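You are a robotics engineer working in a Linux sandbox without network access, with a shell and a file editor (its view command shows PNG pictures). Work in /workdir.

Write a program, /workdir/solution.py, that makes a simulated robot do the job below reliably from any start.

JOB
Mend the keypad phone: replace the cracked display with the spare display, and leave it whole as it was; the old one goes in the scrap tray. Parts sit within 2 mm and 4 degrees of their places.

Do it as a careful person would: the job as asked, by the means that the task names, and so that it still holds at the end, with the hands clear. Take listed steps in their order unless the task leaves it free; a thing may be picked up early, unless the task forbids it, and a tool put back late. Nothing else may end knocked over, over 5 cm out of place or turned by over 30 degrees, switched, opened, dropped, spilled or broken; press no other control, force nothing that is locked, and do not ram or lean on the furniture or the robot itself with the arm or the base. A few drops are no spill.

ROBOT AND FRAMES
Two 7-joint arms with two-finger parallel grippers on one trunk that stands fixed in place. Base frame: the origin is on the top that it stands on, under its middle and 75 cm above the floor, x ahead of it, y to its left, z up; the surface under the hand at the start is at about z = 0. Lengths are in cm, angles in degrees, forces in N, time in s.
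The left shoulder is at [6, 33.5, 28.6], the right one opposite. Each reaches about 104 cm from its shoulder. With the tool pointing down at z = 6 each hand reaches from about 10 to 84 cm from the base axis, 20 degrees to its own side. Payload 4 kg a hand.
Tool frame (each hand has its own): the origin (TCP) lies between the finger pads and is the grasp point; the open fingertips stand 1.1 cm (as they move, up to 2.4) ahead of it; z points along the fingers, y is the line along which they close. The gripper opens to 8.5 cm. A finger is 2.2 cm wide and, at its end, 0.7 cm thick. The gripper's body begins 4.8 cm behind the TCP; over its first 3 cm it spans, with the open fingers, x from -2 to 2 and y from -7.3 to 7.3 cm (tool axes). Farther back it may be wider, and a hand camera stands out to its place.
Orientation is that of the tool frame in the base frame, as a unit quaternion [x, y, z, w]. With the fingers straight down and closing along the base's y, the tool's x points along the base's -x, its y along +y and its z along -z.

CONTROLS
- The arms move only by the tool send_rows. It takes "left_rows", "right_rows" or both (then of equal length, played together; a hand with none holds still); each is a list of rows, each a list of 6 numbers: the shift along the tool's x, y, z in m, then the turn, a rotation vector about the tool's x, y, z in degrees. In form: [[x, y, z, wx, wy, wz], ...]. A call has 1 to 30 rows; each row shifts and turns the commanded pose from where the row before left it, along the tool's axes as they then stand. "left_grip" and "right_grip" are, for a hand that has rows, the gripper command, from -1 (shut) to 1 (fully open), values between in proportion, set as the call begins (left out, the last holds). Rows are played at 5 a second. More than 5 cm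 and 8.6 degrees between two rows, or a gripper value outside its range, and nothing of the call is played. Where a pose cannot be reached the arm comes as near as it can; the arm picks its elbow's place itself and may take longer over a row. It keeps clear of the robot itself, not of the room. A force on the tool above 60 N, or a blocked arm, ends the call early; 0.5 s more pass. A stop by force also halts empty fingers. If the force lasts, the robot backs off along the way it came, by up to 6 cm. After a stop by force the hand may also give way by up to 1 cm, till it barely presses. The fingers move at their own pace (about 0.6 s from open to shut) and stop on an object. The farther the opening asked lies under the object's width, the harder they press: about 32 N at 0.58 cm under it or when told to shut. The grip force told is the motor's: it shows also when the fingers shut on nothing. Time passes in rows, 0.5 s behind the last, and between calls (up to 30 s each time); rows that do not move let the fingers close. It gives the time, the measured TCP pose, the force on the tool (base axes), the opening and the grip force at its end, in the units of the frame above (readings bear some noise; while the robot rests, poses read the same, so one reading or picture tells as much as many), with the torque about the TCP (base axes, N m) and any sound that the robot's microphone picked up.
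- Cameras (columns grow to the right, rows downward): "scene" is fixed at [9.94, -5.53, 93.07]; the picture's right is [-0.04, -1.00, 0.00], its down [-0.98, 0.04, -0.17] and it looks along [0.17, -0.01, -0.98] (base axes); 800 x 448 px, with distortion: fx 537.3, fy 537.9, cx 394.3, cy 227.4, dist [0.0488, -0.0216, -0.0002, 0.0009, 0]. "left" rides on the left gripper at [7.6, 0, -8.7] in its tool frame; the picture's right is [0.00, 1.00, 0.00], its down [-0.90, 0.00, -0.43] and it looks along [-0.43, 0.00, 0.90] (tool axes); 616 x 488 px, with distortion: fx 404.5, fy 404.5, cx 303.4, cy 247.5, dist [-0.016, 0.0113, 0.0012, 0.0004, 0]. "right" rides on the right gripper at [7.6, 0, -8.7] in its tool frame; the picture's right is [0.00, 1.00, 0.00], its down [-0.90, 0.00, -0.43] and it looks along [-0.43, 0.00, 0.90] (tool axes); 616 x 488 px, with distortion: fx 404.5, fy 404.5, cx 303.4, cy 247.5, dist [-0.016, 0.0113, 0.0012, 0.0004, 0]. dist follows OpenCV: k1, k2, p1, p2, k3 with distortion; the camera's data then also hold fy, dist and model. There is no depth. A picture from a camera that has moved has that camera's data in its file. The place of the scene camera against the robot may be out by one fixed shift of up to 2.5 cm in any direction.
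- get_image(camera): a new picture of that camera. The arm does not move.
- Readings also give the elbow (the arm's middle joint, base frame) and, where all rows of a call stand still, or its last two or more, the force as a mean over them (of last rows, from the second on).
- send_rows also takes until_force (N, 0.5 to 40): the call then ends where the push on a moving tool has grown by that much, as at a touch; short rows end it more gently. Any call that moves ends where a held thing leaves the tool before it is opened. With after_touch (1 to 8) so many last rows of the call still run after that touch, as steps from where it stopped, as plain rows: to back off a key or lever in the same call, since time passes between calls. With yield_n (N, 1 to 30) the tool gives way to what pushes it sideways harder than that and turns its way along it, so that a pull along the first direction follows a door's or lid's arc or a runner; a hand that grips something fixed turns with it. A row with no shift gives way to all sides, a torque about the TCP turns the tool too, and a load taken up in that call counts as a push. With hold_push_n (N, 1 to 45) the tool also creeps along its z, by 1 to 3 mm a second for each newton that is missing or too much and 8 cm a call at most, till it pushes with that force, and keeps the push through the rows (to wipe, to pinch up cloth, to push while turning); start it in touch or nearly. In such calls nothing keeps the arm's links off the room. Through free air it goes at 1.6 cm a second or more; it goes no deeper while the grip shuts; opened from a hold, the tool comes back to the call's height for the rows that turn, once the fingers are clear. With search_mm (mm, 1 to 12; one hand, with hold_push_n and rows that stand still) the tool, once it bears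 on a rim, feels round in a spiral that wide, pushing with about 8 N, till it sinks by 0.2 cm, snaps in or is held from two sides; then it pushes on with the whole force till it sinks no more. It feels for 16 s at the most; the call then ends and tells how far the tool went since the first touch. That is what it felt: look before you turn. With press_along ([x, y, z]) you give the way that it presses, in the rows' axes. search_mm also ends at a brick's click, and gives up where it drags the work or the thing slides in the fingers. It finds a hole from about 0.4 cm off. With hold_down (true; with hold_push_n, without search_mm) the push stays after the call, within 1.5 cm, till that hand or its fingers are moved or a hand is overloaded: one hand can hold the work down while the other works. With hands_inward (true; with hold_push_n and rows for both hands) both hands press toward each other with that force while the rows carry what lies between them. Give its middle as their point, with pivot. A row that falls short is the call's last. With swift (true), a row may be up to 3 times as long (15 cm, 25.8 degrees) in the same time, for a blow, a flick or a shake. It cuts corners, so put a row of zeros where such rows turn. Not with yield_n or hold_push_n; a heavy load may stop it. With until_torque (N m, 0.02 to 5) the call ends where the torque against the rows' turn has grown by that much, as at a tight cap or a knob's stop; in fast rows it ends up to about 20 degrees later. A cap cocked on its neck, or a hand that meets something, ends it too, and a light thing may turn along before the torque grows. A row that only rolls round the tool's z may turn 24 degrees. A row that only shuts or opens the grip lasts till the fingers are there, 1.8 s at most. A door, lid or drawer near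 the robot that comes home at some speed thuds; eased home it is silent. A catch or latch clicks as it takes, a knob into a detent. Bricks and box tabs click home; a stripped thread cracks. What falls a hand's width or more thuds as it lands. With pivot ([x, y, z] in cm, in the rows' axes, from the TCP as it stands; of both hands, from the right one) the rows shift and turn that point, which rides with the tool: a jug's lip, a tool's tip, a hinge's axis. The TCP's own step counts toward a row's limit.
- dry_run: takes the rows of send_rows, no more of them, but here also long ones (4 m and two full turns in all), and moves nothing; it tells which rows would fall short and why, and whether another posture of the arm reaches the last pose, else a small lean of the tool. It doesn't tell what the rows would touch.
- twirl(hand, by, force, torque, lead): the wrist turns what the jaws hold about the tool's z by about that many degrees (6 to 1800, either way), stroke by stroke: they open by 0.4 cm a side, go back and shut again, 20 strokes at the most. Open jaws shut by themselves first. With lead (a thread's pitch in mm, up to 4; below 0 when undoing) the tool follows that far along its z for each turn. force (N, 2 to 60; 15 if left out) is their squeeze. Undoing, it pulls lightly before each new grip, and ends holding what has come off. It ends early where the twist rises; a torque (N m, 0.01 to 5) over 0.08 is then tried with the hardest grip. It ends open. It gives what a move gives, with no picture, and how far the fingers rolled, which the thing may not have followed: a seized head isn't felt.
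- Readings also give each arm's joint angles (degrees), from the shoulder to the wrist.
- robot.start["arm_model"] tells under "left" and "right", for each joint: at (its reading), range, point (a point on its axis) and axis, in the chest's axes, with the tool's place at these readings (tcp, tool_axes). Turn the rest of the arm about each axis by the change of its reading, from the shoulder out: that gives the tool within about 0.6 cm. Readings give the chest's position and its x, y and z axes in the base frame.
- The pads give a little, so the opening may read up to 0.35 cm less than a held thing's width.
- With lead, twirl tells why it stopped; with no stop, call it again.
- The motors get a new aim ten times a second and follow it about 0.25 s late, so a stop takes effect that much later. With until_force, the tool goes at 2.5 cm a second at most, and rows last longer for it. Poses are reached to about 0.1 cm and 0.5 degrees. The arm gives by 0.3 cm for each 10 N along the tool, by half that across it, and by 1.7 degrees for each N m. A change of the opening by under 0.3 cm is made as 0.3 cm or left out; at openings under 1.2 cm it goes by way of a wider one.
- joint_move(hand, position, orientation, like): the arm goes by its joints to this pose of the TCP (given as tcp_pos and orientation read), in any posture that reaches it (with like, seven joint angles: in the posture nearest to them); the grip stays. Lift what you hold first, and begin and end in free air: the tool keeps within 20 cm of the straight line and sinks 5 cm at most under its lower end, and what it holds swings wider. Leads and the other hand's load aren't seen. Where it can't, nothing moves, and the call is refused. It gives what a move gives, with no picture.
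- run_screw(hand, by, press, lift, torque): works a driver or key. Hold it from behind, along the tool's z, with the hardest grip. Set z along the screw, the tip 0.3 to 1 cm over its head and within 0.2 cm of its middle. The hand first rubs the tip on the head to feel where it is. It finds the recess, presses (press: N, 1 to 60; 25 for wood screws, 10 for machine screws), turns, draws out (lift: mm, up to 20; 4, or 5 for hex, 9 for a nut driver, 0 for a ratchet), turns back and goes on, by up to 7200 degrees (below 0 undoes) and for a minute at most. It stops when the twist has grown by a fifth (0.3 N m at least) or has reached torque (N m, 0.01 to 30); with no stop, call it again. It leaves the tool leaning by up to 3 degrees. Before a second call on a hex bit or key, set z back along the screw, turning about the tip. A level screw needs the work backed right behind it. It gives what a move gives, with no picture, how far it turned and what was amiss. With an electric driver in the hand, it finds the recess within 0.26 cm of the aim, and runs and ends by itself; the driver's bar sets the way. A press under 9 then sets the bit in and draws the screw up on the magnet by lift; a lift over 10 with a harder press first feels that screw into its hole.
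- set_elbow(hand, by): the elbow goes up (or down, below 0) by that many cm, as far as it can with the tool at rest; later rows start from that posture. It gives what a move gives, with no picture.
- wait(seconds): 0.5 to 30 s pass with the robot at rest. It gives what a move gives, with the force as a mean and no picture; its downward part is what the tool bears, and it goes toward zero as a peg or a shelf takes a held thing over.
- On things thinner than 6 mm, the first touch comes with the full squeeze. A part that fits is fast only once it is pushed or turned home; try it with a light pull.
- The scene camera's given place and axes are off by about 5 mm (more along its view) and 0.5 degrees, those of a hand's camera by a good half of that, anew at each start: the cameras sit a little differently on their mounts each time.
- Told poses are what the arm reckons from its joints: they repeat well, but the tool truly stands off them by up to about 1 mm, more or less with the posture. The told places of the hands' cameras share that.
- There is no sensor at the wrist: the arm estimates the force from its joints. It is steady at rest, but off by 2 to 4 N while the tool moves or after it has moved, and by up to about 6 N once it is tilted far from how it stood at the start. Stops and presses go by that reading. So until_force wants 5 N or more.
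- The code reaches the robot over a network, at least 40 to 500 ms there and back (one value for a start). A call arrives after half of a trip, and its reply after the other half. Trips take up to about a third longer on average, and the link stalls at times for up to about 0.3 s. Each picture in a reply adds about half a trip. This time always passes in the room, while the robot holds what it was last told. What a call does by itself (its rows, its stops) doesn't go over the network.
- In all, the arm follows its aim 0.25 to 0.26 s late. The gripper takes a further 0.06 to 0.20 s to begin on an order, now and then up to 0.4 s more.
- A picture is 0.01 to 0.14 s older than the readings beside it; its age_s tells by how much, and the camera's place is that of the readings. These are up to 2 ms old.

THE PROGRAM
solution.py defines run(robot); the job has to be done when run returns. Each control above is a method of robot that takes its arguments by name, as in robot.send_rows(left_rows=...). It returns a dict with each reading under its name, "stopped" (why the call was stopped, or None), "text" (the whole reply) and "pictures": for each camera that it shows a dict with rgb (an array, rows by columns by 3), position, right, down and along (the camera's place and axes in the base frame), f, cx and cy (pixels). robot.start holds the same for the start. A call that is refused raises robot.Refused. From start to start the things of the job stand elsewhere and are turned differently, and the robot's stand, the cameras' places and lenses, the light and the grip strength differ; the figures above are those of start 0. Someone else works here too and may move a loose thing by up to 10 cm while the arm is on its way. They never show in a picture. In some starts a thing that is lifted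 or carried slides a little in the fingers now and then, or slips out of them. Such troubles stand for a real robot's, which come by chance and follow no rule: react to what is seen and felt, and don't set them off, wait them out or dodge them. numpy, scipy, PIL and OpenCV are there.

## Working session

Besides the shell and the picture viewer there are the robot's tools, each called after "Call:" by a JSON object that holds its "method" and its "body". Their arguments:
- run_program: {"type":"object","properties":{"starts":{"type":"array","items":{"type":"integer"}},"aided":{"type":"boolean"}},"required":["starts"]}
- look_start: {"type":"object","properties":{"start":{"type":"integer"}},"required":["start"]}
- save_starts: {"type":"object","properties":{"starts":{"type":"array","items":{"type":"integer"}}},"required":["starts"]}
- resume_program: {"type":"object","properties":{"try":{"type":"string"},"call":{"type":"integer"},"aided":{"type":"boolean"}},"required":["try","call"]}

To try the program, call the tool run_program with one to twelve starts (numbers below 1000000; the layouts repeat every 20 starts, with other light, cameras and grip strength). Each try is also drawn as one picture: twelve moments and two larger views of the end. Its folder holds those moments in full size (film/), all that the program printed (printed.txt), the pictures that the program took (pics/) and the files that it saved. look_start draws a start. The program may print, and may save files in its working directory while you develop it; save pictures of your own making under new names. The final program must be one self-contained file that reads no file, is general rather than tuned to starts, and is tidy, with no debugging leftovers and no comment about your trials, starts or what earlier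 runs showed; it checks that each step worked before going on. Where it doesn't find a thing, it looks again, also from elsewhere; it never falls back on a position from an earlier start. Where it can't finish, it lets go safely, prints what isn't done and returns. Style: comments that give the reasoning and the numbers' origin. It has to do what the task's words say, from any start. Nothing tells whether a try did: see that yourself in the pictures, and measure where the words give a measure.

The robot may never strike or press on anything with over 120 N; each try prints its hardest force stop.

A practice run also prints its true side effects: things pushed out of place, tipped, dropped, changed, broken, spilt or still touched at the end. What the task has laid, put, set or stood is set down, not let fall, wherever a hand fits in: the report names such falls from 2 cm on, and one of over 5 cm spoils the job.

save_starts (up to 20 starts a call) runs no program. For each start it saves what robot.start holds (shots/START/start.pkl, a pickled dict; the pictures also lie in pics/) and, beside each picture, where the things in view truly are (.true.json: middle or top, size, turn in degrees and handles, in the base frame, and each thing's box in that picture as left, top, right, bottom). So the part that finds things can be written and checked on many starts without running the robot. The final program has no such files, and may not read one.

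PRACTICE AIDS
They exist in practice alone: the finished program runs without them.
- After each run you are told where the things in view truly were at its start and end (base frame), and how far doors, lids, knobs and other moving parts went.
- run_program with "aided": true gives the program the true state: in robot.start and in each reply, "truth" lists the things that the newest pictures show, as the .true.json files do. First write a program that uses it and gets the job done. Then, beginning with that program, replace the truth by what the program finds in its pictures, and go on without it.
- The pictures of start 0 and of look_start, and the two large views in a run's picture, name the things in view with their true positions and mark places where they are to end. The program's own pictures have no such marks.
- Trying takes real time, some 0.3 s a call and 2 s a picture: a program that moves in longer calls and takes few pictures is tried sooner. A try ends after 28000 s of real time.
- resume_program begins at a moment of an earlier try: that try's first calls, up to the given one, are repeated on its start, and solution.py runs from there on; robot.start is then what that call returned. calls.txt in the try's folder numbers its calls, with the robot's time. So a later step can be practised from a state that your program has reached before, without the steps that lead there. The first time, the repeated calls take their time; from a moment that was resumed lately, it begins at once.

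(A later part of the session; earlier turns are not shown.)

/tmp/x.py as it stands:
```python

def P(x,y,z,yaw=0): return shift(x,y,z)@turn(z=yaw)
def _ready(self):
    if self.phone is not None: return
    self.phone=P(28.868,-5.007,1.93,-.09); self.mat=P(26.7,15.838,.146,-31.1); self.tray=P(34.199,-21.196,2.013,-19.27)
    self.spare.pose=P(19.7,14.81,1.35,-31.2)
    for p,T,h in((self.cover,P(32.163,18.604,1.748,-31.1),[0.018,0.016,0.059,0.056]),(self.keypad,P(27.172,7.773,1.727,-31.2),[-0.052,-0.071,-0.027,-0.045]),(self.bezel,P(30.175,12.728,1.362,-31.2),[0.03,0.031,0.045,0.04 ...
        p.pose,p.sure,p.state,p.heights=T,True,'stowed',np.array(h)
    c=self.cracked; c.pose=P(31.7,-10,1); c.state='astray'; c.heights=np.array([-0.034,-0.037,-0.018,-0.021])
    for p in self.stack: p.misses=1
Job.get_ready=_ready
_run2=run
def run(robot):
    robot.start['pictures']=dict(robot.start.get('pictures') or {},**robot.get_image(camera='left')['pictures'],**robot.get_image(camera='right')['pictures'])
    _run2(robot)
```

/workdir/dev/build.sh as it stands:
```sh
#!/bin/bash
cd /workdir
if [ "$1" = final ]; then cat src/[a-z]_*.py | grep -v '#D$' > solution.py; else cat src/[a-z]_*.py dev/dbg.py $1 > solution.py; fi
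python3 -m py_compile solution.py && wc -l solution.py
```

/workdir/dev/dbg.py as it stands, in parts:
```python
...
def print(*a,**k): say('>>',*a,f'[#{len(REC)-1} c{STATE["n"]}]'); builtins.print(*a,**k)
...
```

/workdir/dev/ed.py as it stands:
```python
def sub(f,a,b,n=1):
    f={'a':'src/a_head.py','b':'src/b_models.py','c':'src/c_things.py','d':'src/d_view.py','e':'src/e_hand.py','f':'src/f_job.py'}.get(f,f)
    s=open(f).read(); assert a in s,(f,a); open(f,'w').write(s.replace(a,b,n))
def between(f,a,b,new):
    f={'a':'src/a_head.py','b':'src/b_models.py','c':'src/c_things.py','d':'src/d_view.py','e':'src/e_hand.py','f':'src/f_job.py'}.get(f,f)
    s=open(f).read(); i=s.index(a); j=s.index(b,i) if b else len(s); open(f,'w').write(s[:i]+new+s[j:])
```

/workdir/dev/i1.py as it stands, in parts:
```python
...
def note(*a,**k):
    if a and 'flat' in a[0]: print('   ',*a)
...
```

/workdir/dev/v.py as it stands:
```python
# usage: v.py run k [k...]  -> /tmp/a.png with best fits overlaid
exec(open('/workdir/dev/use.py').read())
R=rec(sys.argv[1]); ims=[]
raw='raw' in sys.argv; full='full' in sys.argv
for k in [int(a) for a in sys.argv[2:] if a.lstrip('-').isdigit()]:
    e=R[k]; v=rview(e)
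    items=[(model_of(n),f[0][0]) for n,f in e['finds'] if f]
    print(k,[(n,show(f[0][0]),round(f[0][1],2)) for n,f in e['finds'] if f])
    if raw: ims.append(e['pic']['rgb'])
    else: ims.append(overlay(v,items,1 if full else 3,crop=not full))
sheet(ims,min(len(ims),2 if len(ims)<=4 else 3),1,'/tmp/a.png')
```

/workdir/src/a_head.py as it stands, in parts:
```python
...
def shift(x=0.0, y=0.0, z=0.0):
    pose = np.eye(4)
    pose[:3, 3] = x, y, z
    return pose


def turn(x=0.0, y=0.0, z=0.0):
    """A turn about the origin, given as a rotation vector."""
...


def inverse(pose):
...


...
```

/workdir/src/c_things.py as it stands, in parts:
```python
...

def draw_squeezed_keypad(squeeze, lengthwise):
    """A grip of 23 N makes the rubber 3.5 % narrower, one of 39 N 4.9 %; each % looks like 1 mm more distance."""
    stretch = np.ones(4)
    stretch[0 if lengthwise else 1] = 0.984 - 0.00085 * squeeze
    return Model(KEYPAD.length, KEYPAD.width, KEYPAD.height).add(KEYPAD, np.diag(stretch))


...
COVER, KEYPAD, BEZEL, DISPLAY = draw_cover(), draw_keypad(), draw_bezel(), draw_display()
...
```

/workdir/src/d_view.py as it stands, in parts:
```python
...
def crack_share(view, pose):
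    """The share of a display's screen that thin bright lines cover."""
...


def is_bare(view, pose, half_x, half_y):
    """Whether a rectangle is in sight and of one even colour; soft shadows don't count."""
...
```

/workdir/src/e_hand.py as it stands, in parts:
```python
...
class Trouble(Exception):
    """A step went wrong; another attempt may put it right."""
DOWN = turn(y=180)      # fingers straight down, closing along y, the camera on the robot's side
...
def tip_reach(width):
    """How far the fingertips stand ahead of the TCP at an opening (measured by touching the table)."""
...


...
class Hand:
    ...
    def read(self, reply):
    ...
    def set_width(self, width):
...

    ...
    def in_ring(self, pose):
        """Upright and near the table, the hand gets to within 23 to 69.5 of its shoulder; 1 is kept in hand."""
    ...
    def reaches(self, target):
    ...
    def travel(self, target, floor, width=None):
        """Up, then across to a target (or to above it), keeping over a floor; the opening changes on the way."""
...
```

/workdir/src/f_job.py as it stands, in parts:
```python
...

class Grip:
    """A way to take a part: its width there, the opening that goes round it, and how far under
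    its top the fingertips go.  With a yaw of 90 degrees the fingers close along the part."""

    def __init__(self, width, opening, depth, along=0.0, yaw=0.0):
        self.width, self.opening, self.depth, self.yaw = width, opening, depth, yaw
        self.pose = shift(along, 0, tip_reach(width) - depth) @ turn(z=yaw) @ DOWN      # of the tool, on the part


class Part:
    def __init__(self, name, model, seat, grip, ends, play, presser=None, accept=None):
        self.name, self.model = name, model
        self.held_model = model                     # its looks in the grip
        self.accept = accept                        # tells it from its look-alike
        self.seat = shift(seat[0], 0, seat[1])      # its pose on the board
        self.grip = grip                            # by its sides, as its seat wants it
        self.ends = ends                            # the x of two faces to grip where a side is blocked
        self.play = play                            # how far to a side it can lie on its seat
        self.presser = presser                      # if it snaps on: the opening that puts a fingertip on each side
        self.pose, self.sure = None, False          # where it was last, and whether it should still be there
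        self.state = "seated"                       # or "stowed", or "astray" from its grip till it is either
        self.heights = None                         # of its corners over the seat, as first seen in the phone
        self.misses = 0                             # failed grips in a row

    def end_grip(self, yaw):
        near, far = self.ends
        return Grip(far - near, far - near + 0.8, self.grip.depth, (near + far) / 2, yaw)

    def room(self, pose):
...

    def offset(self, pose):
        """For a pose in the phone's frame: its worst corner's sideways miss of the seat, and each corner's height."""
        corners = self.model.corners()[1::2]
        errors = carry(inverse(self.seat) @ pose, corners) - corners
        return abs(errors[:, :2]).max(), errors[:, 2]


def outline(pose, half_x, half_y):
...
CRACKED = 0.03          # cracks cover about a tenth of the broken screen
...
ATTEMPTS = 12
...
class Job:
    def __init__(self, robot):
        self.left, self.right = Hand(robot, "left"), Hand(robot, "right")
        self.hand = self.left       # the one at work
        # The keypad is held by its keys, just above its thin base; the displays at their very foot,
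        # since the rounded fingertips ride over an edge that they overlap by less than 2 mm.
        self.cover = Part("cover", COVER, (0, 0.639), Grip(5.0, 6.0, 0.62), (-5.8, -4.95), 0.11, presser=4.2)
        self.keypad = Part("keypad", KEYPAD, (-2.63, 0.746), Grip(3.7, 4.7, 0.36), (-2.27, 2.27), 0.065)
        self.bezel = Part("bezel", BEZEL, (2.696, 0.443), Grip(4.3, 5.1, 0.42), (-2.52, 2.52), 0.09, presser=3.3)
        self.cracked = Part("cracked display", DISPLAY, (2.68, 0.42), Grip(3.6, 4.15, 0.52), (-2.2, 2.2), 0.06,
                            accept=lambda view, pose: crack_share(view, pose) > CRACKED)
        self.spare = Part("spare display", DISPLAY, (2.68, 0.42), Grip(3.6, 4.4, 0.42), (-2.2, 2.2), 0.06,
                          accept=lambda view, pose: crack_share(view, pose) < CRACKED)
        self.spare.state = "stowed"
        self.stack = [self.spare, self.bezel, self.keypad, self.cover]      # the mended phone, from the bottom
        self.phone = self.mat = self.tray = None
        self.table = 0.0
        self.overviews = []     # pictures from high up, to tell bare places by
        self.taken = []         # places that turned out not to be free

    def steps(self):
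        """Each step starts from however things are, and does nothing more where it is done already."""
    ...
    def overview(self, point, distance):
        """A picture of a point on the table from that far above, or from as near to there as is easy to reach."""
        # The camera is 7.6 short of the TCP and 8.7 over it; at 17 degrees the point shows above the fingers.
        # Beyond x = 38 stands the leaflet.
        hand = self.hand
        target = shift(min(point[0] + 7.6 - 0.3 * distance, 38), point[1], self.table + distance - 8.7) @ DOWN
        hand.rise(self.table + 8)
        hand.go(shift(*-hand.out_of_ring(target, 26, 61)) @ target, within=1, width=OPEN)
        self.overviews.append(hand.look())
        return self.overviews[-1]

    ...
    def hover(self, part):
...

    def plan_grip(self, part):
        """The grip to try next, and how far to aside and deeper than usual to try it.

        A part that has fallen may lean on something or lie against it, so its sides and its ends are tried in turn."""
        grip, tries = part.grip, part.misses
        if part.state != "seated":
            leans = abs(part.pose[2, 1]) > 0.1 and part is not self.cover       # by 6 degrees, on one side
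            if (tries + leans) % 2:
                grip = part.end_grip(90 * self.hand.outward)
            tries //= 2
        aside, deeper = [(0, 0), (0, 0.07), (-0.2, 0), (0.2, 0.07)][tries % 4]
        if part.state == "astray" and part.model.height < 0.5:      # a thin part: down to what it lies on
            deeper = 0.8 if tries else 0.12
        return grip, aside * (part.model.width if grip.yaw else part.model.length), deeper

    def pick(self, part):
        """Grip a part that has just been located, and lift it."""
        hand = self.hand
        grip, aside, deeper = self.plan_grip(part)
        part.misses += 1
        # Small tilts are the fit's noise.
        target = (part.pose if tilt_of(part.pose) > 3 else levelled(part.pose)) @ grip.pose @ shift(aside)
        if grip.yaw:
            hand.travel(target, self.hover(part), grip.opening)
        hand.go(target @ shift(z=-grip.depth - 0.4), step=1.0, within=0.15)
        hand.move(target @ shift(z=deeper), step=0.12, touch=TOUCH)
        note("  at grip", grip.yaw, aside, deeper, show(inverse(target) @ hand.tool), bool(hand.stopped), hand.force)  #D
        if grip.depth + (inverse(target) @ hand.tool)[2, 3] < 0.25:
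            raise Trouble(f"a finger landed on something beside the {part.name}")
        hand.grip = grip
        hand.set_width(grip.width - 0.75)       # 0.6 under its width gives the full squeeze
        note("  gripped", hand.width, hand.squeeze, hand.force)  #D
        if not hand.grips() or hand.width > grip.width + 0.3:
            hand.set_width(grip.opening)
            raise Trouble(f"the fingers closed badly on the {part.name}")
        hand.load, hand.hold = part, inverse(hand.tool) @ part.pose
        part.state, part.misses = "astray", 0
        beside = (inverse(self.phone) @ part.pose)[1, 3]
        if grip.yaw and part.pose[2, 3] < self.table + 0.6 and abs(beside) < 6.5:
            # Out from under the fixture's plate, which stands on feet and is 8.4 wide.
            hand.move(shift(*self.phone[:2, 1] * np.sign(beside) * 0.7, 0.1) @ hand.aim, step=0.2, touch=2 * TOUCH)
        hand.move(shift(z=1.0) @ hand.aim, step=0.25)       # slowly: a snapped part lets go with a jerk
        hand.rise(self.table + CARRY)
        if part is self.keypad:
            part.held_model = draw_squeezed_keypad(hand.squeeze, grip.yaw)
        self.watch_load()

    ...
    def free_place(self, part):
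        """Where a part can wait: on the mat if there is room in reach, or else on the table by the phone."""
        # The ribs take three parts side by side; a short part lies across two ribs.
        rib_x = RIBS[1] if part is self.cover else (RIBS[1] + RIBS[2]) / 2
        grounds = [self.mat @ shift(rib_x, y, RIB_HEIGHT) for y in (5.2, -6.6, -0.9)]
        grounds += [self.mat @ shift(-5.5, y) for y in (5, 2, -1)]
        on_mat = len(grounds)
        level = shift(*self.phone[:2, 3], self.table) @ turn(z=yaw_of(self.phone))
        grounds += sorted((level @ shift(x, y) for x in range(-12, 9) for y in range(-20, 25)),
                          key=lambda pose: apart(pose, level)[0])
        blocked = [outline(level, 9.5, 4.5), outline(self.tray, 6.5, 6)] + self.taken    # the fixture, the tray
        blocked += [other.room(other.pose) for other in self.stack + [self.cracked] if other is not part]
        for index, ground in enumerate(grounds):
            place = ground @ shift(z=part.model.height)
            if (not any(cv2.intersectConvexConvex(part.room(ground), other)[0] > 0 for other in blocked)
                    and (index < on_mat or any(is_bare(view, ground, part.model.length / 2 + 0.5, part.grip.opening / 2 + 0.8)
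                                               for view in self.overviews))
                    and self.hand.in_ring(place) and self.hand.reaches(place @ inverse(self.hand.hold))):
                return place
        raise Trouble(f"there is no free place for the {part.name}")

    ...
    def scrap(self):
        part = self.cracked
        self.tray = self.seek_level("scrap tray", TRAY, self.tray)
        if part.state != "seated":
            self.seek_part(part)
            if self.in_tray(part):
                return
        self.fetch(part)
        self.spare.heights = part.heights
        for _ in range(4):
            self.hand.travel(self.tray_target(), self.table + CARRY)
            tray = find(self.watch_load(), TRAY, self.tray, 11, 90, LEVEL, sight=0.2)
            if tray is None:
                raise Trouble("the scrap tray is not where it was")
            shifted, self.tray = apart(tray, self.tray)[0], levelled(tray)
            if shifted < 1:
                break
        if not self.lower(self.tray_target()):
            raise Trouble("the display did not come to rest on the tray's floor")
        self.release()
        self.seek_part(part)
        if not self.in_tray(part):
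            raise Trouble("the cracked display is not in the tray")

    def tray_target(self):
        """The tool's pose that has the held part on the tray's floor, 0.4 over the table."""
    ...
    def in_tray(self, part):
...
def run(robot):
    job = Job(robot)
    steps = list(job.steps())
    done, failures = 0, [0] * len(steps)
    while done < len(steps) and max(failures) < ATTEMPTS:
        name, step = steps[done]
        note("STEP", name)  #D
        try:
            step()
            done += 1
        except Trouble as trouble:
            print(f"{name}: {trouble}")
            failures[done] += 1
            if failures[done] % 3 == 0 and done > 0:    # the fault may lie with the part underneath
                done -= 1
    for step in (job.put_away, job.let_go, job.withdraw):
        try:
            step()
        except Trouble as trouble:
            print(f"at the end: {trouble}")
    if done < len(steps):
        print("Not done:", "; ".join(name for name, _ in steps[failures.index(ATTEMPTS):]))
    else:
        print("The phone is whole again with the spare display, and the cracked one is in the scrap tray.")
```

```bash
cd /workdir && grep -E "STEP|>>|at grip|gripped|hold|lowered|located|stopped|<" runs/025_start10/log.txt | cut -c1-170 | head -120
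```

```text
STEP find the phone, the mat and the tray [call 0 t 0]
STEP take off the cover [call 0 t 0]
STEP take off the keypad [call 0 t 0]
STEP take off the bezel [call 0 t 0]
STEP put the cracked display in the scrap tray [call 0 t 0]
  located cracked display [ 31.746 -10.843   0.812  17.41   -0.241   0.264] TRUE [31.7, -10.8, 0.7] 0 t17
  at grip 90 0.0 0.12 [ 0.012  0.021  0.038 -0.13   0.096  0.204] False [-1.7  2.6 -1.6]
  gripped 4.42 23.1 [-0.7  1.1  1.9]
>> put the cracked display in the scrap tray: the cracked display can't be made out in the fingers [#6 c20]
STEP put the cracked display in the scrap tray [call 20 t 139.3]
  hold [ 0.006  0.14   0.055 -0.114  0.178  0.06 ] 4.42 TRUE [25.8, -12.9, 3.8] 0 t0
  lowered True [ 0.014  0.013 -0.19   0.146  0.114  0.255] [0.2 1.7 1. ]
  located cracked display [ 25.968 -13.056   0.31    0.06   -0.459  -0.497] TRUE [25.9, -13.1, 0.2] 0 t0
  located cracked display [ 25.944 -13.074   0.294  -0.081  -0.276  -0.332] TRUE [25.9, -13.1, 0.2] 0 t0
  at grip 0.0 0.0 0 [ 0.003 -0.016 -0.136 -0.    -0.115  0.126] False [-0.9  1.6  3.6]
  gripped 3.58 23.1 [-1.4  1.9  3.1]
  hold [-0.042 -0.005 -0.167  0.299 -0.737 -0.013] 3.58 TRUE [25.8, -13.1, 3.6] 0 t0
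  hold [-0.041 -0.003 -0.169 -0.108 -0.371 -0.061] 3.58 TRUE [34.1, -21.1, 3.5] -31 t1
  lowered True [ 0.002 -0.037  0.039  0.091 -0.008 -0.103] [ 0.2 -0.3 -0.3]
STEP fit the spare display [call 53 t 179.2]
  located spare display [ 19.516  14.819   1.383   0.114   0.082 -30.877] TRUE [19.6, 14.8, 1.3] -31 t0
  at grip -90 0.0 0 [-0.036 -0.102 -0.032  0.057 -0.1   -0.111] False [ 2.1 -0.1  1.8]
  gripped 4.45 23.2 [1.3 0.1 1.1]
  hold [ 0.005 -0.171  0.135  0.2    4.818  0.424] 4.45 TRUE [19.4, 14.8, 3.8] -30 t5
  hold [ 0.004 -0.175  0.131  0.128  4.828  0.431] 4.45 TRUE [24.7, 23.0, 4.1] -31 t0
  lowered True [ 0.029 -0.017 -0.62  -0.147  0.094 -0.249] [ 1.8 -0.1  2.4]
  located spare display [ 24.531  22.986   0.614   0.039   0.417 -31.08 ] TRUE [24.6, 23.0, 0.5] -31 t0
>> fit the spare display: the spare display needs a new grip [#22 c81]
STEP fit the spare display [call 81 t 222.4]
  located spare display [ 24.541  22.998   0.62   -0.163   0.479 -31.105] TRUE [24.6, 23.0, 0.5] -31 t0
  at grip 0.0 0.0 0 [-0.053 -0.013  0.    -0.141 -0.08  -0.   ] False [ 0.4 -1.2  1.9]
  gripped 3.58 23.6 [ 0.1 -1.8  4.4]
  hold [-0.023 -0.003  0.027 -0.617  0.429 -0.054] 3.58 TRUE [24.7, 23.0, 3.6] -31 t0
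  hold [-0.02  -0.001  0.015 -0.591  0.413 -0.032] 3.58 TRUE [31.5, -5.1, 3.6] 0 t1
  hold [-0.019 -0.002  0.014 -0.535  0.421 -0.027] 3.58 TRUE [31.4, -5.0, 2.8] 0 t1
  hold [-0.018 -0.002  0.013 -0.554  0.412 -0.031] 3.58 TRUE [31.4, -5.0, 2.3] 0 t0
  hold [-0.018 -0.002  0.013 -0.54   0.381 -0.026] 3.58 TRUE [31.5, -5.0, 2.3] 0 t0
  hold [-0.019 -0.002  0.014 -0.58   0.429 -0.033] 3.58 TRUE [31.5, -5.0, 2.3] 0 t0
  located spare display [31.555 -4.991  2.309  0.433 -0.164  0.164] TRUE [31.5, -5.0, 2.2] 0 t0
STEP fit the bezel [call 109 t 258.2]
  located bezel [ 30.174  12.716   1.374  -0.068  -0.393 -31.173] TRUE [29.9, 12.9, 1.2] -31 t0
  at grip 90 0.0 0 [-0.076  0.016  0.037 -0.212  0.143 -0.094] False [-1.   0.2 -1. ]
  gripped 4.99 17.1 [-0.6  0.9 -0.2]
  hold [ -0.026   0.043   0.429  -0.181 -11.334   0.056] 4.99 TRUE [30.0, 12.9, 4.0] -31 t12
  hold [ -0.024   0.055   0.414  -0.015 -11.306   0.079] 4.99 TRUE [29.9, 12.8, 4.6] -31 t0
  lowered True [ 0.045  0.107 -0.341 -0.16   0.011 -0.082] [-0.5  2.5  1.1]
  located bezel [ 30.096  12.573   1.365  -0.238  -0.365 -31.163] TRUE [29.8, 12.8, 1.2] -31 t0
>> fit the bezel: the bezel needs a new grip [#34 c128]
STEP fit the bezel [call 128 t 282.8]
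  located bezel [ 30.073  12.554   1.372  -0.049  -0.441 -31.146] TRUE [29.8, 12.8, 1.2] -31 t0
  at grip 0.0 0.0 0 [-0.06  -0.027 -0.075  0.19  -0.172  0.179] False [0.9 1.3 0.4]
  gripped 4.32 23.8 [1.6 2.9 4.1]
  hold [-0.014 -0.006 -0.076 -0.28   0.18   0.518] 4.32 TRUE [29.8, 12.7, 3.6] -31 t1
  hold [-0.017 -0.002 -0.077 -0.293  0.244  0.384] 4.32 TRUE [31.3, -5.1, 3.6] 0 t0
  hold [-0.005  0.004 -0.09  -0.698 -0.055  0.315] 4.32 TRUE [31.3, -5.0, 2.8] 0 t0
  hold [-0.022 -0.004 -0.06  -0.423  0.168  0.483] 4.32 TRUE [31.3, -5.0, 2.3] 0 t1
    < heard: snap >
  located bezel [31.596 -4.995  2.368  0.048 -0.177  0.011] TRUE [31.3, -5.0, 2.2] 0 t0
STEP fit the keypad [call 148 t 304.5]
  located keypad [ 27.109   7.725   1.713  -0.267  -0.353 -31.138] TRUE [27.1, 7.8, 1.4] -31 t0
  at grip 90 0.0 0 [ 0.005 -0.039  0.013 -0.056  0.1    0.04 ] False [ 0.6  0.8 -1.4]
  gripped 4.45 17.6 [ 0.8  1.2 -0.5]
  hold [ 0.002  0.121 -0.037  0.748 -0.278 -0.055] 4.48 TRUE [27.1, 7.8, 3.8] -31 t0
  hold [ 0.002  0.119 -0.034  0.773 -0.301 -0.1  ] 4.48 TRUE [27.1, 7.8, 3.7] -31 t0
  lowered True [-0.028 -0.034 -0.119 -0.137 -0.231  0.077] [-1.1  0.7 -0.3]
  located keypad [ 27.198   7.76    1.712  -0.312  -0.441 -31.401] TRUE [27.2, 7.8, 1.4] -31 t0
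>> fit the keypad: the keypad needs a new grip [#44 c167]
STEP fit the keypad [call 167 t 326.9]
  located keypad [ 27.206   7.774   1.712  -0.199  -0.369 -31.323] TRUE [27.2, 7.8, 1.4] -31 t0
  at grip 0.0 0.0 0 [ 0.056 -0.016 -0.029 -0.11   0.031  0.253] False [ 1.2  1.4 -1.2]
  gripped 3.68 22.9 [ 2.1  1.3 -0.7]
  hold [ 0.026 -0.002 -0.014 -0.005 -0.591 -0.304] 3.68 TRUE [27.2, 7.8, 3.7] -31 t0
  hold [ 0.034 -0.004 -0.031 -0.188 -0.308 -0.387] 3.68 TRUE [26.3, -5.0, 3.7] 0 t1
  hold [ 0.039 -0.005 -0.036 -0.128 -0.552 -0.416] 3.68 TRUE [26.3, -5.0, 3.2] 0 t1
  hold [ 0.032 -0.003 -0.03  -0.137 -0.292 -0.347] 3.68 TRUE [26.3, -5.0, 2.4] 0 t0
  hold [ 0.032 -0.004 -0.029 -0.13  -0.299 -0.336] 3.68 TRUE [26.2, -5.0, 2.4] 0 t0
  hold [ 0.032 -0.004 -0.03  -0.1   -0.276 -0.31 ] 3.68 TRUE [26.2, -5.0, 2.3] 0 t0
  located keypad [26.256 -4.978  2.676 -0.11  -0.366 -0.229] TRUE [26.2, -5.0, 2.3] 0 t0
STEP fit the cover [call 192 t 354.0]
  located cover [ 33.045  18.187   1.751   0.097  -0.68  -31.291] TRUE [32.9, 18.2, 1.4] -31 t0
  located cover [ 33.006  18.161   1.738   0.351  -0.585 -31.303] TRUE [32.9, 18.2, 1.4] -31 t0
  at grip 90 0.0 0 [ 0.004  0.037  0.048 -0.056  0.1   -0.123] False [ 0.5  1.4 -0.7]
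  gripped 0.83 30.1 [ 0.6  1.4 -0.6]
  hold [ 0.013  0.1    0.191  0.559 -0.942  0.168] 0.83 TRUE [33.0, 18.2, 4.0] -31 t1
  hold [ 0.005  0.09   0.21   0.408 -1.155  0.076] 0.83 TRUE [32.0, 18.6, 3.8] -31 t1
  lowered False [-0.028  0.029  0.535 -0.207  0.14   0.003] [-1.4  0.7 -0.1]
>> fit the cover: the place for the cover was not as expected [#56 c210]
STEP fit the cover [call 210 t 376.5]
  hold [  0.074   0.293   1.16   -3.236 -17.804  -1.931] 0.8 TRUE [26.0, 8.6, 5.1] -31 t14
  lowered False [ 0.056 -0.187  0.563  0.242  0.16   0.21 ] [ 0.5  1.  -0.7]
>> fit the cover: the place for the cover was not as expected [#57 c218]
STEP fit the cover [call 218 t 387.8]
  hold [  0.101   0.33    1.176  -3.672 -18.626  -1.925] 0.8 TRUE [28.7, 13.3, 4.4] -30 t4
  lowered False [ 0.116 -0.238  0.518 -0.182  0.188  0.049] [ 1.4  1.  -0.5]
>> fit the cover: the place for the cover was not as expected [#58 c225]
STEP fit the keypad [call 225 t 396.2]
  hold [  0.105   0.438   1.361  -3.482 -22.203  -2.034] 0.8 TRUE [21.7, -14.4, 4.7] 1 t4
  lowered False [-0.003 -0.212  0.572  0.016  0.081 -0.054] [0.3 1.7 0.6]
>> fit the keypad: the place for the cover was not as expected [#59 c232]
STEP fit the keypad [call 232 t 407.1]
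>> fit the keypad: there is no free place for the cover [#59 c232]
STEP fit the bezel [call 232 t 407.1]
>> fit the bezel: there is no free place for the cover [#59 c232]
STEP fit the bezel [call 232 t 407.1]
>> fit the bezel: there is no free place for the cover [#59 c232]
STEP fit the spare display [call 232 t 407.1]
>> fit the spare display: there is no free place for the cover [#59 c232]
STEP fit the spare display [call 232 t 407.1]
>> fit the spare display: there is no free place for the cover [#59 c232]
STEP put the cracked display in the scrap tray [call 232 t 407.1]
>> put the cracked display in the scrap tray: there is no free place for the cover [#59 c232]
STEP put the cracked display in the scrap tray [call 232 t 407.1]
>> put the cracked display in the scrap tray: there is no free place for the cover [#59 c232]
STEP take off the bezel [call 232 t 407.1]
>> take off the bezel: there is no free place for the cover [#59 c232]
STEP take off the bezel [call 232 t 407.1]
>> take off the bezel: there is no free place for the cover [#59 c232]
STEP take off the bezel [call 232 t 407.1]
>> take off the bezel: there is no free place for the cover [#59 c232]
STEP take off the keypad [call 232 t 407.1]
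```

```bash
cd /workdir && grep -E "#[5-8] " runs/025_start10/log.txt; python3 dev/v.py 025_start10 6 7 full
```

```text
    #5 c13 DISPLAY ['0.95/1.00', '0.95/1.00', '0.95/1.00']
    #6 c20 DISPLAY ['0.54/0.76', '0.54/0.74', '0.52/0.76']
    #6 c20 DISPLAY ['0.54/0.76', '0.54/0.74', '0.52/0.76']
>> put the cracked display in the scrap tray: the cracked display can't be made out in the fingers [#6 c20]
    #7 c23 DISPLAY ['0.93/0.76', '0.93/0.76', '0.22/0.74']
    #8 c30 DISPLAY ['0.95/1.00', '0.95/1.00', '0.95/1.00']
6 [('DISPLAY', array([ 31.769, -10.843,   4.504,  16.277,   1.338,   1.527]), np.float64(0.54)), ('DISPLAY', array([ 31.769, -10.843,   4.504,  16.277,   1.338,   1.527]), np.float64(0.54))]
7 [('DISPLAY', array([ 25.842, -12.83 ,   3.92 ,  -0.113,   0.34 ,  -0.345]), np.float64(0.93))]
```

View /tmp/a.png

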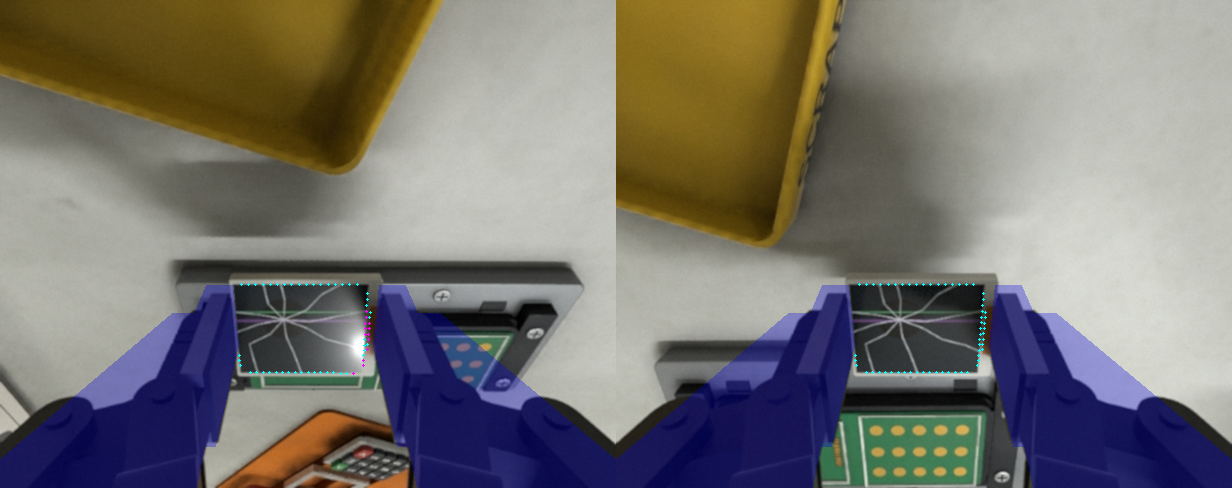

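```bash
cd /workdir && cat > /tmp/e.py <<'EOF'
exec(open('dev/ed.py').read())
between('f','class Grip:','    def offset(','''class Grip:
    """A way to take a part: its width there, the opening that goes round it, how far under its top
    the fingertips go, and where.  Endwise, the fingers close along the part's length."""

    def __init__(self, width, opening, depth, place=(0, 0), endwise=False):
        self.width, self.opening, self.depth, self.endwise = width, opening, depth, endwise
        self.pose = shift(*place, tip_reach(width) - depth) @ turn(z=90 * endwise) @ DOWN    # the tool's, on the part


class Part:
    def __init__(self, name, model, seat, play, grips, presser=None, accept=None):
        self.name, self.model = name, model
        self.held_model = model                     # its looks in the grip
        self.accept = accept                        # tells it from its look-alike
        self.seat = shift(seat[0], 0, seat[1])      # its pose on the board
        self.play = play                            # how far to a side it can lie on its seat
        self.grips, self.grip = grips, grips[0]     # the first fits its seat; the others serve where a side is blocked
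        self.presser = presser                      # if it snaps on: the opening that puts a fingertip on each side
        self.pose, self.sure = None, False          # where it was last, and whether it should still be there
        self.state = "seated"                       # or "stowed", "scrapped", or "astray" from its grip till then
        self.heights = None                         # of its corners over the seat, as first seen in the phone
        self.misses = 0                             # failed grips in a row

    def room(self, pose, endwise=False):
        """Its outline at a pose, with half of the gap that a finger needs to either side, or the whole at its ends."""
        return outline(pose, self.model.length / 2 + (1.3 if endwise else 0.3), self.model.width / 2 + 0.7)

''')
between('f','        self.cover = Part(','        self.spare.state','''        self.cover = Part("cover", COVER, (0, 0.639), 0.11, presser=4.2,
                          grips=[Grip(5.0, 6.0, 0.62)] + [Grip(0.55, 1.55, 0.62, (-1.9, y)) for y in (-2.21, 2.21)])
        self.keypad = Part("keypad", KEYPAD, (-2.63, 0.746), 0.065,
                           grips=[Grip(3.7, 4.7, 0.36), Grip(4.5, 5.3, 0.36, endwise=True)])
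        self.bezel = Part("bezel", BEZEL, (2.696, 0.443), 0.09, presser=3.3,
                          grips=[Grip(4.3, 5.1, 0.42), Grip(5.05, 5.85, 0.42, endwise=True)])
        self.cracked = Part("cracked display", DISPLAY, (2.68, 0.42), 0.06,
                            grips=[Grip(3.6, 4.15, 0.52), Grip(4.4, 5.2, 0.42, endwise=True)],
                            accept=lambda view, pose: crack_share(view, pose) > CRACKED)
        self.spare = Part("spare display", DISPLAY, (2.68, 0.42), 0.06,
                          grips=[Grip(3.6, 4.4, 0.42), Grip(4.4, 5.2, 0.42, endwise=True)],
                          accept=lambda view, pose: crack_share(view, pose) < CRACKED)
''')
between('f','    def plan_grip(','    def pick(','''    def plan_grip(self, part):
        """The grip to try next, and how far aside and how much deeper than usual.

        A part that has fallen may lean on something or lie against it, so its grips are tried in turn."""
        grips = part.grips[:1] if part.state == "seated" else part.grips
        leans = abs(part.pose[2, 1]) > 0.1      # by 6 degrees: then one of its sides is down on the ground
        grip, rounds = grips[(part.misses + leans) % len(grips)], part.misses // len(grips)
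        aside, deeper = [(0, 0), (0, 0.07), (-0.9, 0), (0.9, 0.07)][rounds % 4]
        if part.state == "astray" and part.model.height < 0.5:      # a thin part: down to what it lies on
            deeper = 0.8 if rounds else 0.12
        return grip, aside * (grip.width > 1), deeper

''')
sub('f','''        if grip.yaw:
            hand.travel(target, self.hover(part), grip.opening)
''','''        if grip.endwise and hand is self.right:     # each wrist turns farther one way
            target = target @ turn(z=180)
        if grip is not part.grip:
            hand.travel(target, self.hover(part), grip.opening)
''')
sub('f','note("  at grip", grip.yaw,','note("  at grip", part.grips.index(grip),')
sub('f','hand.set_width(grip.width - 0.75) ','hand.set_width(max(grip.width - 0.75, 0)) ')
sub('f','if grip.yaw and part.pose[2, 3]','if grip.endwise and part.pose[2, 3]')
sub('f','draw_squeezed_keypad(hand.squeeze, grip.yaw)','draw_squeezed_keypad(hand.squeeze, grip.endwise)')
sub('c','lengthwise):','endwise):'); sub('c','0 if lengthwise else 1','0 if endwise else 1')
between('f','''        for index, ground in enumerate(grounds):''','''        raise Trouble(f"there is no free''','''        for wary in (True, False):      # failing a place that was seen to be bare, the touch on the way down will tell
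            for index, ground in enumerate(grounds):
                place, room = ground @ shift(z=part.model.height), part.room(ground, hand.grip.endwise)
                if (not any(cv2.intersectConvexConvex(room, other)[0] > 0 for other in blocked)
                        and (index < on_mat or not wary or any(
                            is_bare(view, ground, part.model.length / 2 + 0.5, part.model.width / 2 + 1.2)
                            for view in self.overviews))
                        and hand.in_ring(place) and hand.reaches(place @ inverse(hand.hold))):
                    return place
''')
sub('f','''        # The ribs take three parts side by side''','''        hand = self.hand
        # The ribs take three parts side by side''')
sub('f','''            if self.in_tray(part):
                return
''','''            if self.in_tray(part):
                part.state = "scrapped"
                return
''')
sub('f','''            raise Trouble("the cracked display is not in the tray")
''','''            raise Trouble("the cracked display is not in the tray")
        part.state = "scrapped"
''')
between('f','''    if done < len(steps):
        print("Not done''','''    else:
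        print("The phone''','''    if done < len(steps):
        print(f"Not done: gave up trying to {steps[failures.index(ATTEMPTS)][0]}.")
        print("Not in the phone:", ", ".join(part.name for part in job.stack if part.state != "seated") or "nothing")
        print("The cracked display is", "in" if job.cracked.state == "scrapped" else "not in", "the scrap tray.")
''')
EOF
python3 /tmp/e.py && sed -i 's/for p in self.stack: p.misses=1/self.cover.misses=1; self.spare.misses=1/; s/P(31.7,-10,1)/P(31.7,-11,.4)/' /tmp/x.py && dev/build.sh /tmp/x.py
```

```text
1223 solution.py
```

Call:
{"method": "resume_program", "body": {"try": "024_start10", "call": 157, "aided": true}}

```text
start 10: the program ran to its end; ended at 1969 s after 584 calls; force stops 0; side effects: none; picture: runs/026_start10/film.png
truly, at the start (base frame, cm): spare display middle [19.6, 14.8, 1.3], turned -121.0 degrees; keypad middle [26.2, -5.0, 2.3], turned -90.0 degrees; display bezel middle [31.3, -5.0, 2.2], turned -90.0 degrees; phone cover middle [28.8, -5.0, 2.2], turned -90.0 degrees; cracked display middle [31.5, -5.0, 2.2], turned -90.0 degrees; scrap top [34.1, -21.2, 0.4], turned -109.0 degrees; leaflet middle [57.2, -12.4, 13.3], turned -94.0 degrees; scrap tray middle [34.1, -21.2, 1.1], turned -109.0 degrees; parts mat middle [26.6, 15.8, 0.6], turned -121.0 degrees; keypad phone middle [28.8, -5.0, 1.5], turned -90.0 degrees; shield can middle [44.5, 47.2, 1.2], turned -90.0 degrees
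truly, at the end (base frame, cm): spare display middle [19.6, 14.8, 1.3], turned -121.0 degrees; keypad middle [27.2, 7.8, 1.4], turned -121.0 degrees; display bezel middle [29.9, 12.9, 1.2], turned -121.0 degrees; phone cover middle [32.2, 18.8, 1.4], turned -121.0 degrees; cracked display middle [36.5, -20.3, 0.6], turned 70.0 degrees; scrap top [34.2, -22.5, 0.4], turned -104.0 degrees; parts mat middle [26.6, 15.8, 0.6], turned -121.0 degrees; keypad phone middle [28.8, -5.0, 1.5], turned -90.0 degrees; scrap tray middle [34.2, -22.5, 1.1], turned -104.0 degrees; leaflet middle [61.7, -13.4, 13.3], turned -87.0 degrees
  !! MOVED leaflet [57.2, -12.4, 13.3] [59.7, -13.6, 13.3] -89.0
  !! MOVED leaflet [59.7, -13.6, 13.3] [61.7, -13.4, 13.3] -87.0
put the cracked display in the scrap tray: the cracked display is nowhere to be seen
put the cracked display in the scrap tray: the cracked display is nowhere to be seen
put the cracked display in the scrap tray: the cracked display is nowhere to be seen
put the cracked display in the scrap tray: the cracked display is nowhere to be seen
put the cracked display in the scrap tray: the cracked display is nowhere to be seen
put the cracked display in the scrap tray: the cracked display is nowhere to be seen
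put the cracked display in the scrap tray: the cracked display is nowhere to be seen
put the cracked display in the scrap tray: the cracked display is nowhere to be seen
put the cracked display in the scrap tray: the cracked display is nowhere to be seen
put the cracked display in the scrap tray: the hand ended 28.6 cm and 54 degrees short of its aim
put the cracked display in the scrap tray: the cracked display is nowhere to be seen
put the cracked display in the scrap tray: the cracked display is nowhere to be seen
Not done: gave up trying to put the cracked display in the scrap tray.
Not in the phone: spare display, bezel, keypad, cover
The cracked display is not in the scrap tray.
END calls 582 pictures 273 t 1969.0
```

```bash
cd /workdir && grep -v " mv " runs/026_start10/log.txt | cut -c1-190 | head -70; grep -n "MOVED\|short of" -B6 runs/026_start10/log.txt | cut -c1-200 | head -60
```

```text
STEP find the phone, the mat and the tray [call 0 t 0]
STEP take off the cover [call 0 t 0]
STEP take off the keypad [call 0 t 0]
STEP take off the bezel [call 0 t 0]
STEP put the cracked display in the scrap tray [call 0 t 0]
  calibrate [ 0.193 -0.055 -0.285 -0.012 -0.052  0.041] 0.72
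  calibrate [ 0.193 -0.053 -0.285 -0.048 -0.06   0.021] 0.76
    #2 c7 TRAY ['0.98/1.00', '0.15/0.96', '0.12/1.00']
    #3 c9 TRAY ['0.98/1.00', '0.13/0.96', '0.13/0.95']
    #4 c11 DISPLAY ['0.39/1.00', '0.32/1.00', '0.32/1.00']
    #5 c13 DISPLAY ['0.62/0.92', '0.61/0.92', '0.49/1.00']
    #6 c15 DISPLAY ['0.59/1.00', '0.57/1.00', '0.55/1.00']
    #7 c17 DISPLAY ['0.47/1.00', '0.46/1.00', '0.39/1.00']
    #8 c19 DISPLAY ['0.31/1.00', '0.30/1.00', '0.30/1.00']
    #9 c21 DISPLAY ['0.49/0.99', '0.48/0.99', '0.45/0.79']
    #10 c23 DISPLAY ['0.65/1.00', '0.64/1.00', '0.64/1.00']
  CHANGE HANDS
  calibrate [ 0.575  0.04  -0.225  0.079  0.042 -0.09 ] 0.85
  calibrate [ 0.574  0.039 -0.222  0.063  0.034 -0.101] 0.9
>>   !! MOVED leaflet [57.2, -12.4, 13.3] [59.7, -13.6, 13.3] -89.0 [#12 c32]
    #13 c32 DISPLAY ['0.52/0.65', '0.51/0.65', '0.46/0.68']
    #14 c35 DISPLAY ['0.66/1.00', '0.66/1.00', '0.64/1.00']
>>   !! MOVED leaflet [59.7, -13.6, 13.3] [61.7, -13.4, 13.3] -87.0 [#14 c37]
    #15 c37 DISPLAY ['0.60/1.00', '0.59/1.00', '0.59/1.00']
    #16 c40 DISPLAY ['0.55/1.00', '0.56/0.59', '0.56/0.60']
    #17 c42 DISPLAY ['0.55/1.00', '0.55/1.00', '0.54/1.00']
    #18 c44 DISPLAY ['0.59/1.00', '0.56/1.00', '0.52/1.00']
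    #19 c46 DISPLAY ['0.50/1.00', '0.50/1.00', '0.44/1.00']
    #20 c48 DISPLAY ['0.32/1.00', '0.32/1.00', '0.32/1.00']
    #21 c50 DISPLAY ['0.50/0.88', '0.43/0.79', '0.42/0.73']
    #22 c52 DISPLAY ['0.46/1.00', '0.45/1.00', '0.45/1.00']
    #23 c54 DISPLAY ['0.58/1.00', '0.50/1.00', '0.50/1.00']
    #24 c56 DISPLAY ['0.91/0.54', '0.91/0.53', '0.91/0.51']
  CHANGE HANDS
    #25 c61 DISPLAY ['0.54/1.00', '0.42/1.00', '0.42/1.00']
    #26 c64 DISPLAY ['0.42/1.00', '0.41/1.00', '0.40/1.00']
    #27 c66 DISPLAY ['0.44/1.00', '0.44/1.00', '0.44/1.00']
    #28 c68 DISPLAY ['0.54/1.00', '0.53/1.00', '0.53/1.00']
    #29 c70 DISPLAY ['0.47/1.00', '0.46/1.00', '0.45/1.00']
    #30 c72 DISPLAY ['0.46/0.92', '0.46/0.90', '0.46/0.90']
    #31 c74 DISPLAY ['0.44/0.94', '0.43/0.83', '0.43/0.83']
    #32 c76 DISPLAY ['0.56/1.00', '0.55/1.00', '0.54/1.00']
    #33 c78 DISPLAY ['0.58/1.00', '0.48/1.00', '0.47/1.00']
    #34 c80 DISPLAY ['0.62/0.85', '0.62/0.86', '0.61/0.86']
    #35 c82 DISPLAY ['0.49/0.92', '0.42/0.95', '0.36/1.00']
    #36 c85 DISPLAY ['0.44/1.00', '0.43/1.00', '0.42/1.00']
    #37 c87 DISPLAY ['0.48/1.00', '0.48/1.00', '0.48/1.00']
    #38 c89 DISPLAY ['0.61/1.00', '0.59/1.00', '0.59/1.00']
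    #39 c91 DISPLAY ['0.48/1.00', '0.42/1.00', '0.42/1.00']
    #40 c93 DISPLAY ['0.36/1.00', '0.34/1.00', '0.34/1.00']
    #41 c95 DISPLAY ['0.43/1.00', '0.41/0.72', '0.38/0.71']
    #42 c97 DISPLAY ['0.56/0.99', '0.52/1.00', '0.49/1.00']
    #43 c99 DISPLAY ['0.57/1.00', '0.45/1.00', '0.45/1.00']
    #44 c101 DISPLAY ['0.67/1.00', '0.66/1.00', '0.64/1.00']
    #45 c103 DISPLAY []
>> put the cracked display in the scrap tray: the cracked display is nowhere to be seen [#45 c103]
STEP put the cracked display in the scrap tray [call 103 t 492.0]
    #46 c105 TRAY ['0.98/0.99', '0.13/0.95', '0.10/0.97']
    #47 c107 TRAY ['0.98/0.99', '0.16/0.96', '0.14/1.00']
    #48 c109 DISPLAY ['0.45/1.00', '0.44/1.00', '0.44/1.00']
    #49 c111 DISPLAY ['0.52/1.00', '0.49/1.00', '0.47/1.00']
    #50 c113 DISPLAY ['0.56/1.00', '0.51/1.00', '0.51/1.00']
    #51 c115 DISPLAY ['0.46/1.00', '0.46/1.00', '0.45/1.00']
    #52 c117 DISPLAY ['0.33/1.00', '0.33/1.00', '0.32/1.00']
    #53 c119 DISPLAY ['0.46/1.00', '0.39/1.00', '0.38/0.91']
    #54 c121 DISPLAY ['0.55/1.00', '0.56/0.68', '0.44/1.00']
    #55 c123 DISPLAY ['0.62/1.00', '0.62/1.00', '0.47/1.00']
    #56 c125 DISPLAY ['0.52/1.00', '0.49/1.00', '0.48/1.00']
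    #57 c128 DISPLAY ['0.46/1.00', '0.44/1.00', '0.44/1.00']
    #58 c130 DISPLAY ['0.48/1.00', '0.47/1.00', '0.46/1.00']
32-      mv [ 25.58   33.453   9.844  -0.234   0.117 -40.133] err [0.1   0.05  0.05  0.    0.115 0.   ] [ 1.3 -1.8  1.9] 
33-      mv [ 3.967  9.985  4.687  0.    -0.034  0.   ] err [ 0.11  -0.04   0.04   0.115  0.115 -0.   ] [-0.4 -0.5  0.8] 
34-  calibrate [ 0.575  0.04  -0.225  0.079  0.042 -0.09 ] 0.85
35-      mv [ 1.967 18.012 -0.022 -0.034 -0.034  0.   ] err [ 0.05  -0.01   0.07   0.229  0.115 -0.   ] [ 1.2 -0.6  1.2] 
36-  calibrate [ 0.574  0.039 -0.222  0.063  0.034 -0.101] 0.9
37-      mv [-26.502 -43.224  16.859  -0.073  -0.024  16.261] err [-0.09   0.024 -0.054 -0.097  0.13  -0.05 ] [-1.7 -0.4  0.3] 
38:>>   !! MOVED leaflet [57.2, -12.4, 13.3] [59.7, -13.6, 13.3] -89.0 [#12 c32]
39-    #13 c32 DISPLAY ['0.52/0.65', '0.51/0.65', '0.46/0.68']
40-      mv [-0.06   0.019 -3.79  -0.068  0.091 -0.035] err [-0.032  0.103  0.002 -0.016 -0.114  0.113] [ 0.   0.1 -0.7] 
41-      mv [ 12.079  -3.545  -0.025   0.115  -0.08  -16.246] err [ 0.02  -0.012 -0.02  -0.115 -0.344  0.   ] [ 2.2 -0.1 -0.8] 
42-    #14 c35 DISPLAY ['0.66/1.00', '0.66/1.00', '0.64/1.00']
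43-      mv [-15.465  -1.102   3.877   0.038   0.102   4.424] err [-0.076 -0.023  0.006  0.018  0.458 -0.411] [-0.8 -0.3  2.5] 
44:>>   !! MOVED leaflet [59.7, -13.6, 13.3] [61.7, -13.4, 13.3] -87.0 [#14 c37]
--
491-      mv [  2.031  42.014 -10.002   0.012  -0.033 -40.034] err [ 0.005  0.056 -0.02   0.245  0.333  0.122] [ 0.5  2.1 -1.4] 
492-      mv [ 25.441  33.458  10.045  -0.     -0.07  -39.996] err [-0.09  -0.06  -0.08  -0.     0.    -0.115] [ 1.  -0.8  0.3] 
493-      mv [-28.017 -19.495  21.568  -0.     -0.    -74.931] err [ -8.47   23.424 -15.644   0.567   0.435  54.929] [ 0.7 -0.2  0.3] 
494-      mv [-14.338 -20.205  15.854  -0.567  -0.435 -54.929] err [ -8.432  23.218 -15.394   1.089   0.535  54.343] [1.6 0.4 0.7] 
495-      mv [-13.945 -20.067  15.812  -1.089  -0.535 -54.343] err [ -8.371  22.984 -15.214   1.538   0.73   53.87 ] [1.8 0.3 1.3] 
496-      mv [-13.617 -19.868  15.8    -1.538  -0.73  -53.87 ] err [ -8.38   22.872 -15.034   2.038   0.664  53.509] [2.3 0.7 1.1] 
497:>> put the cracked display in the scrap tray: the hand ended 28.6 cm and 54 degrees short of its aim [#219 c465]
```

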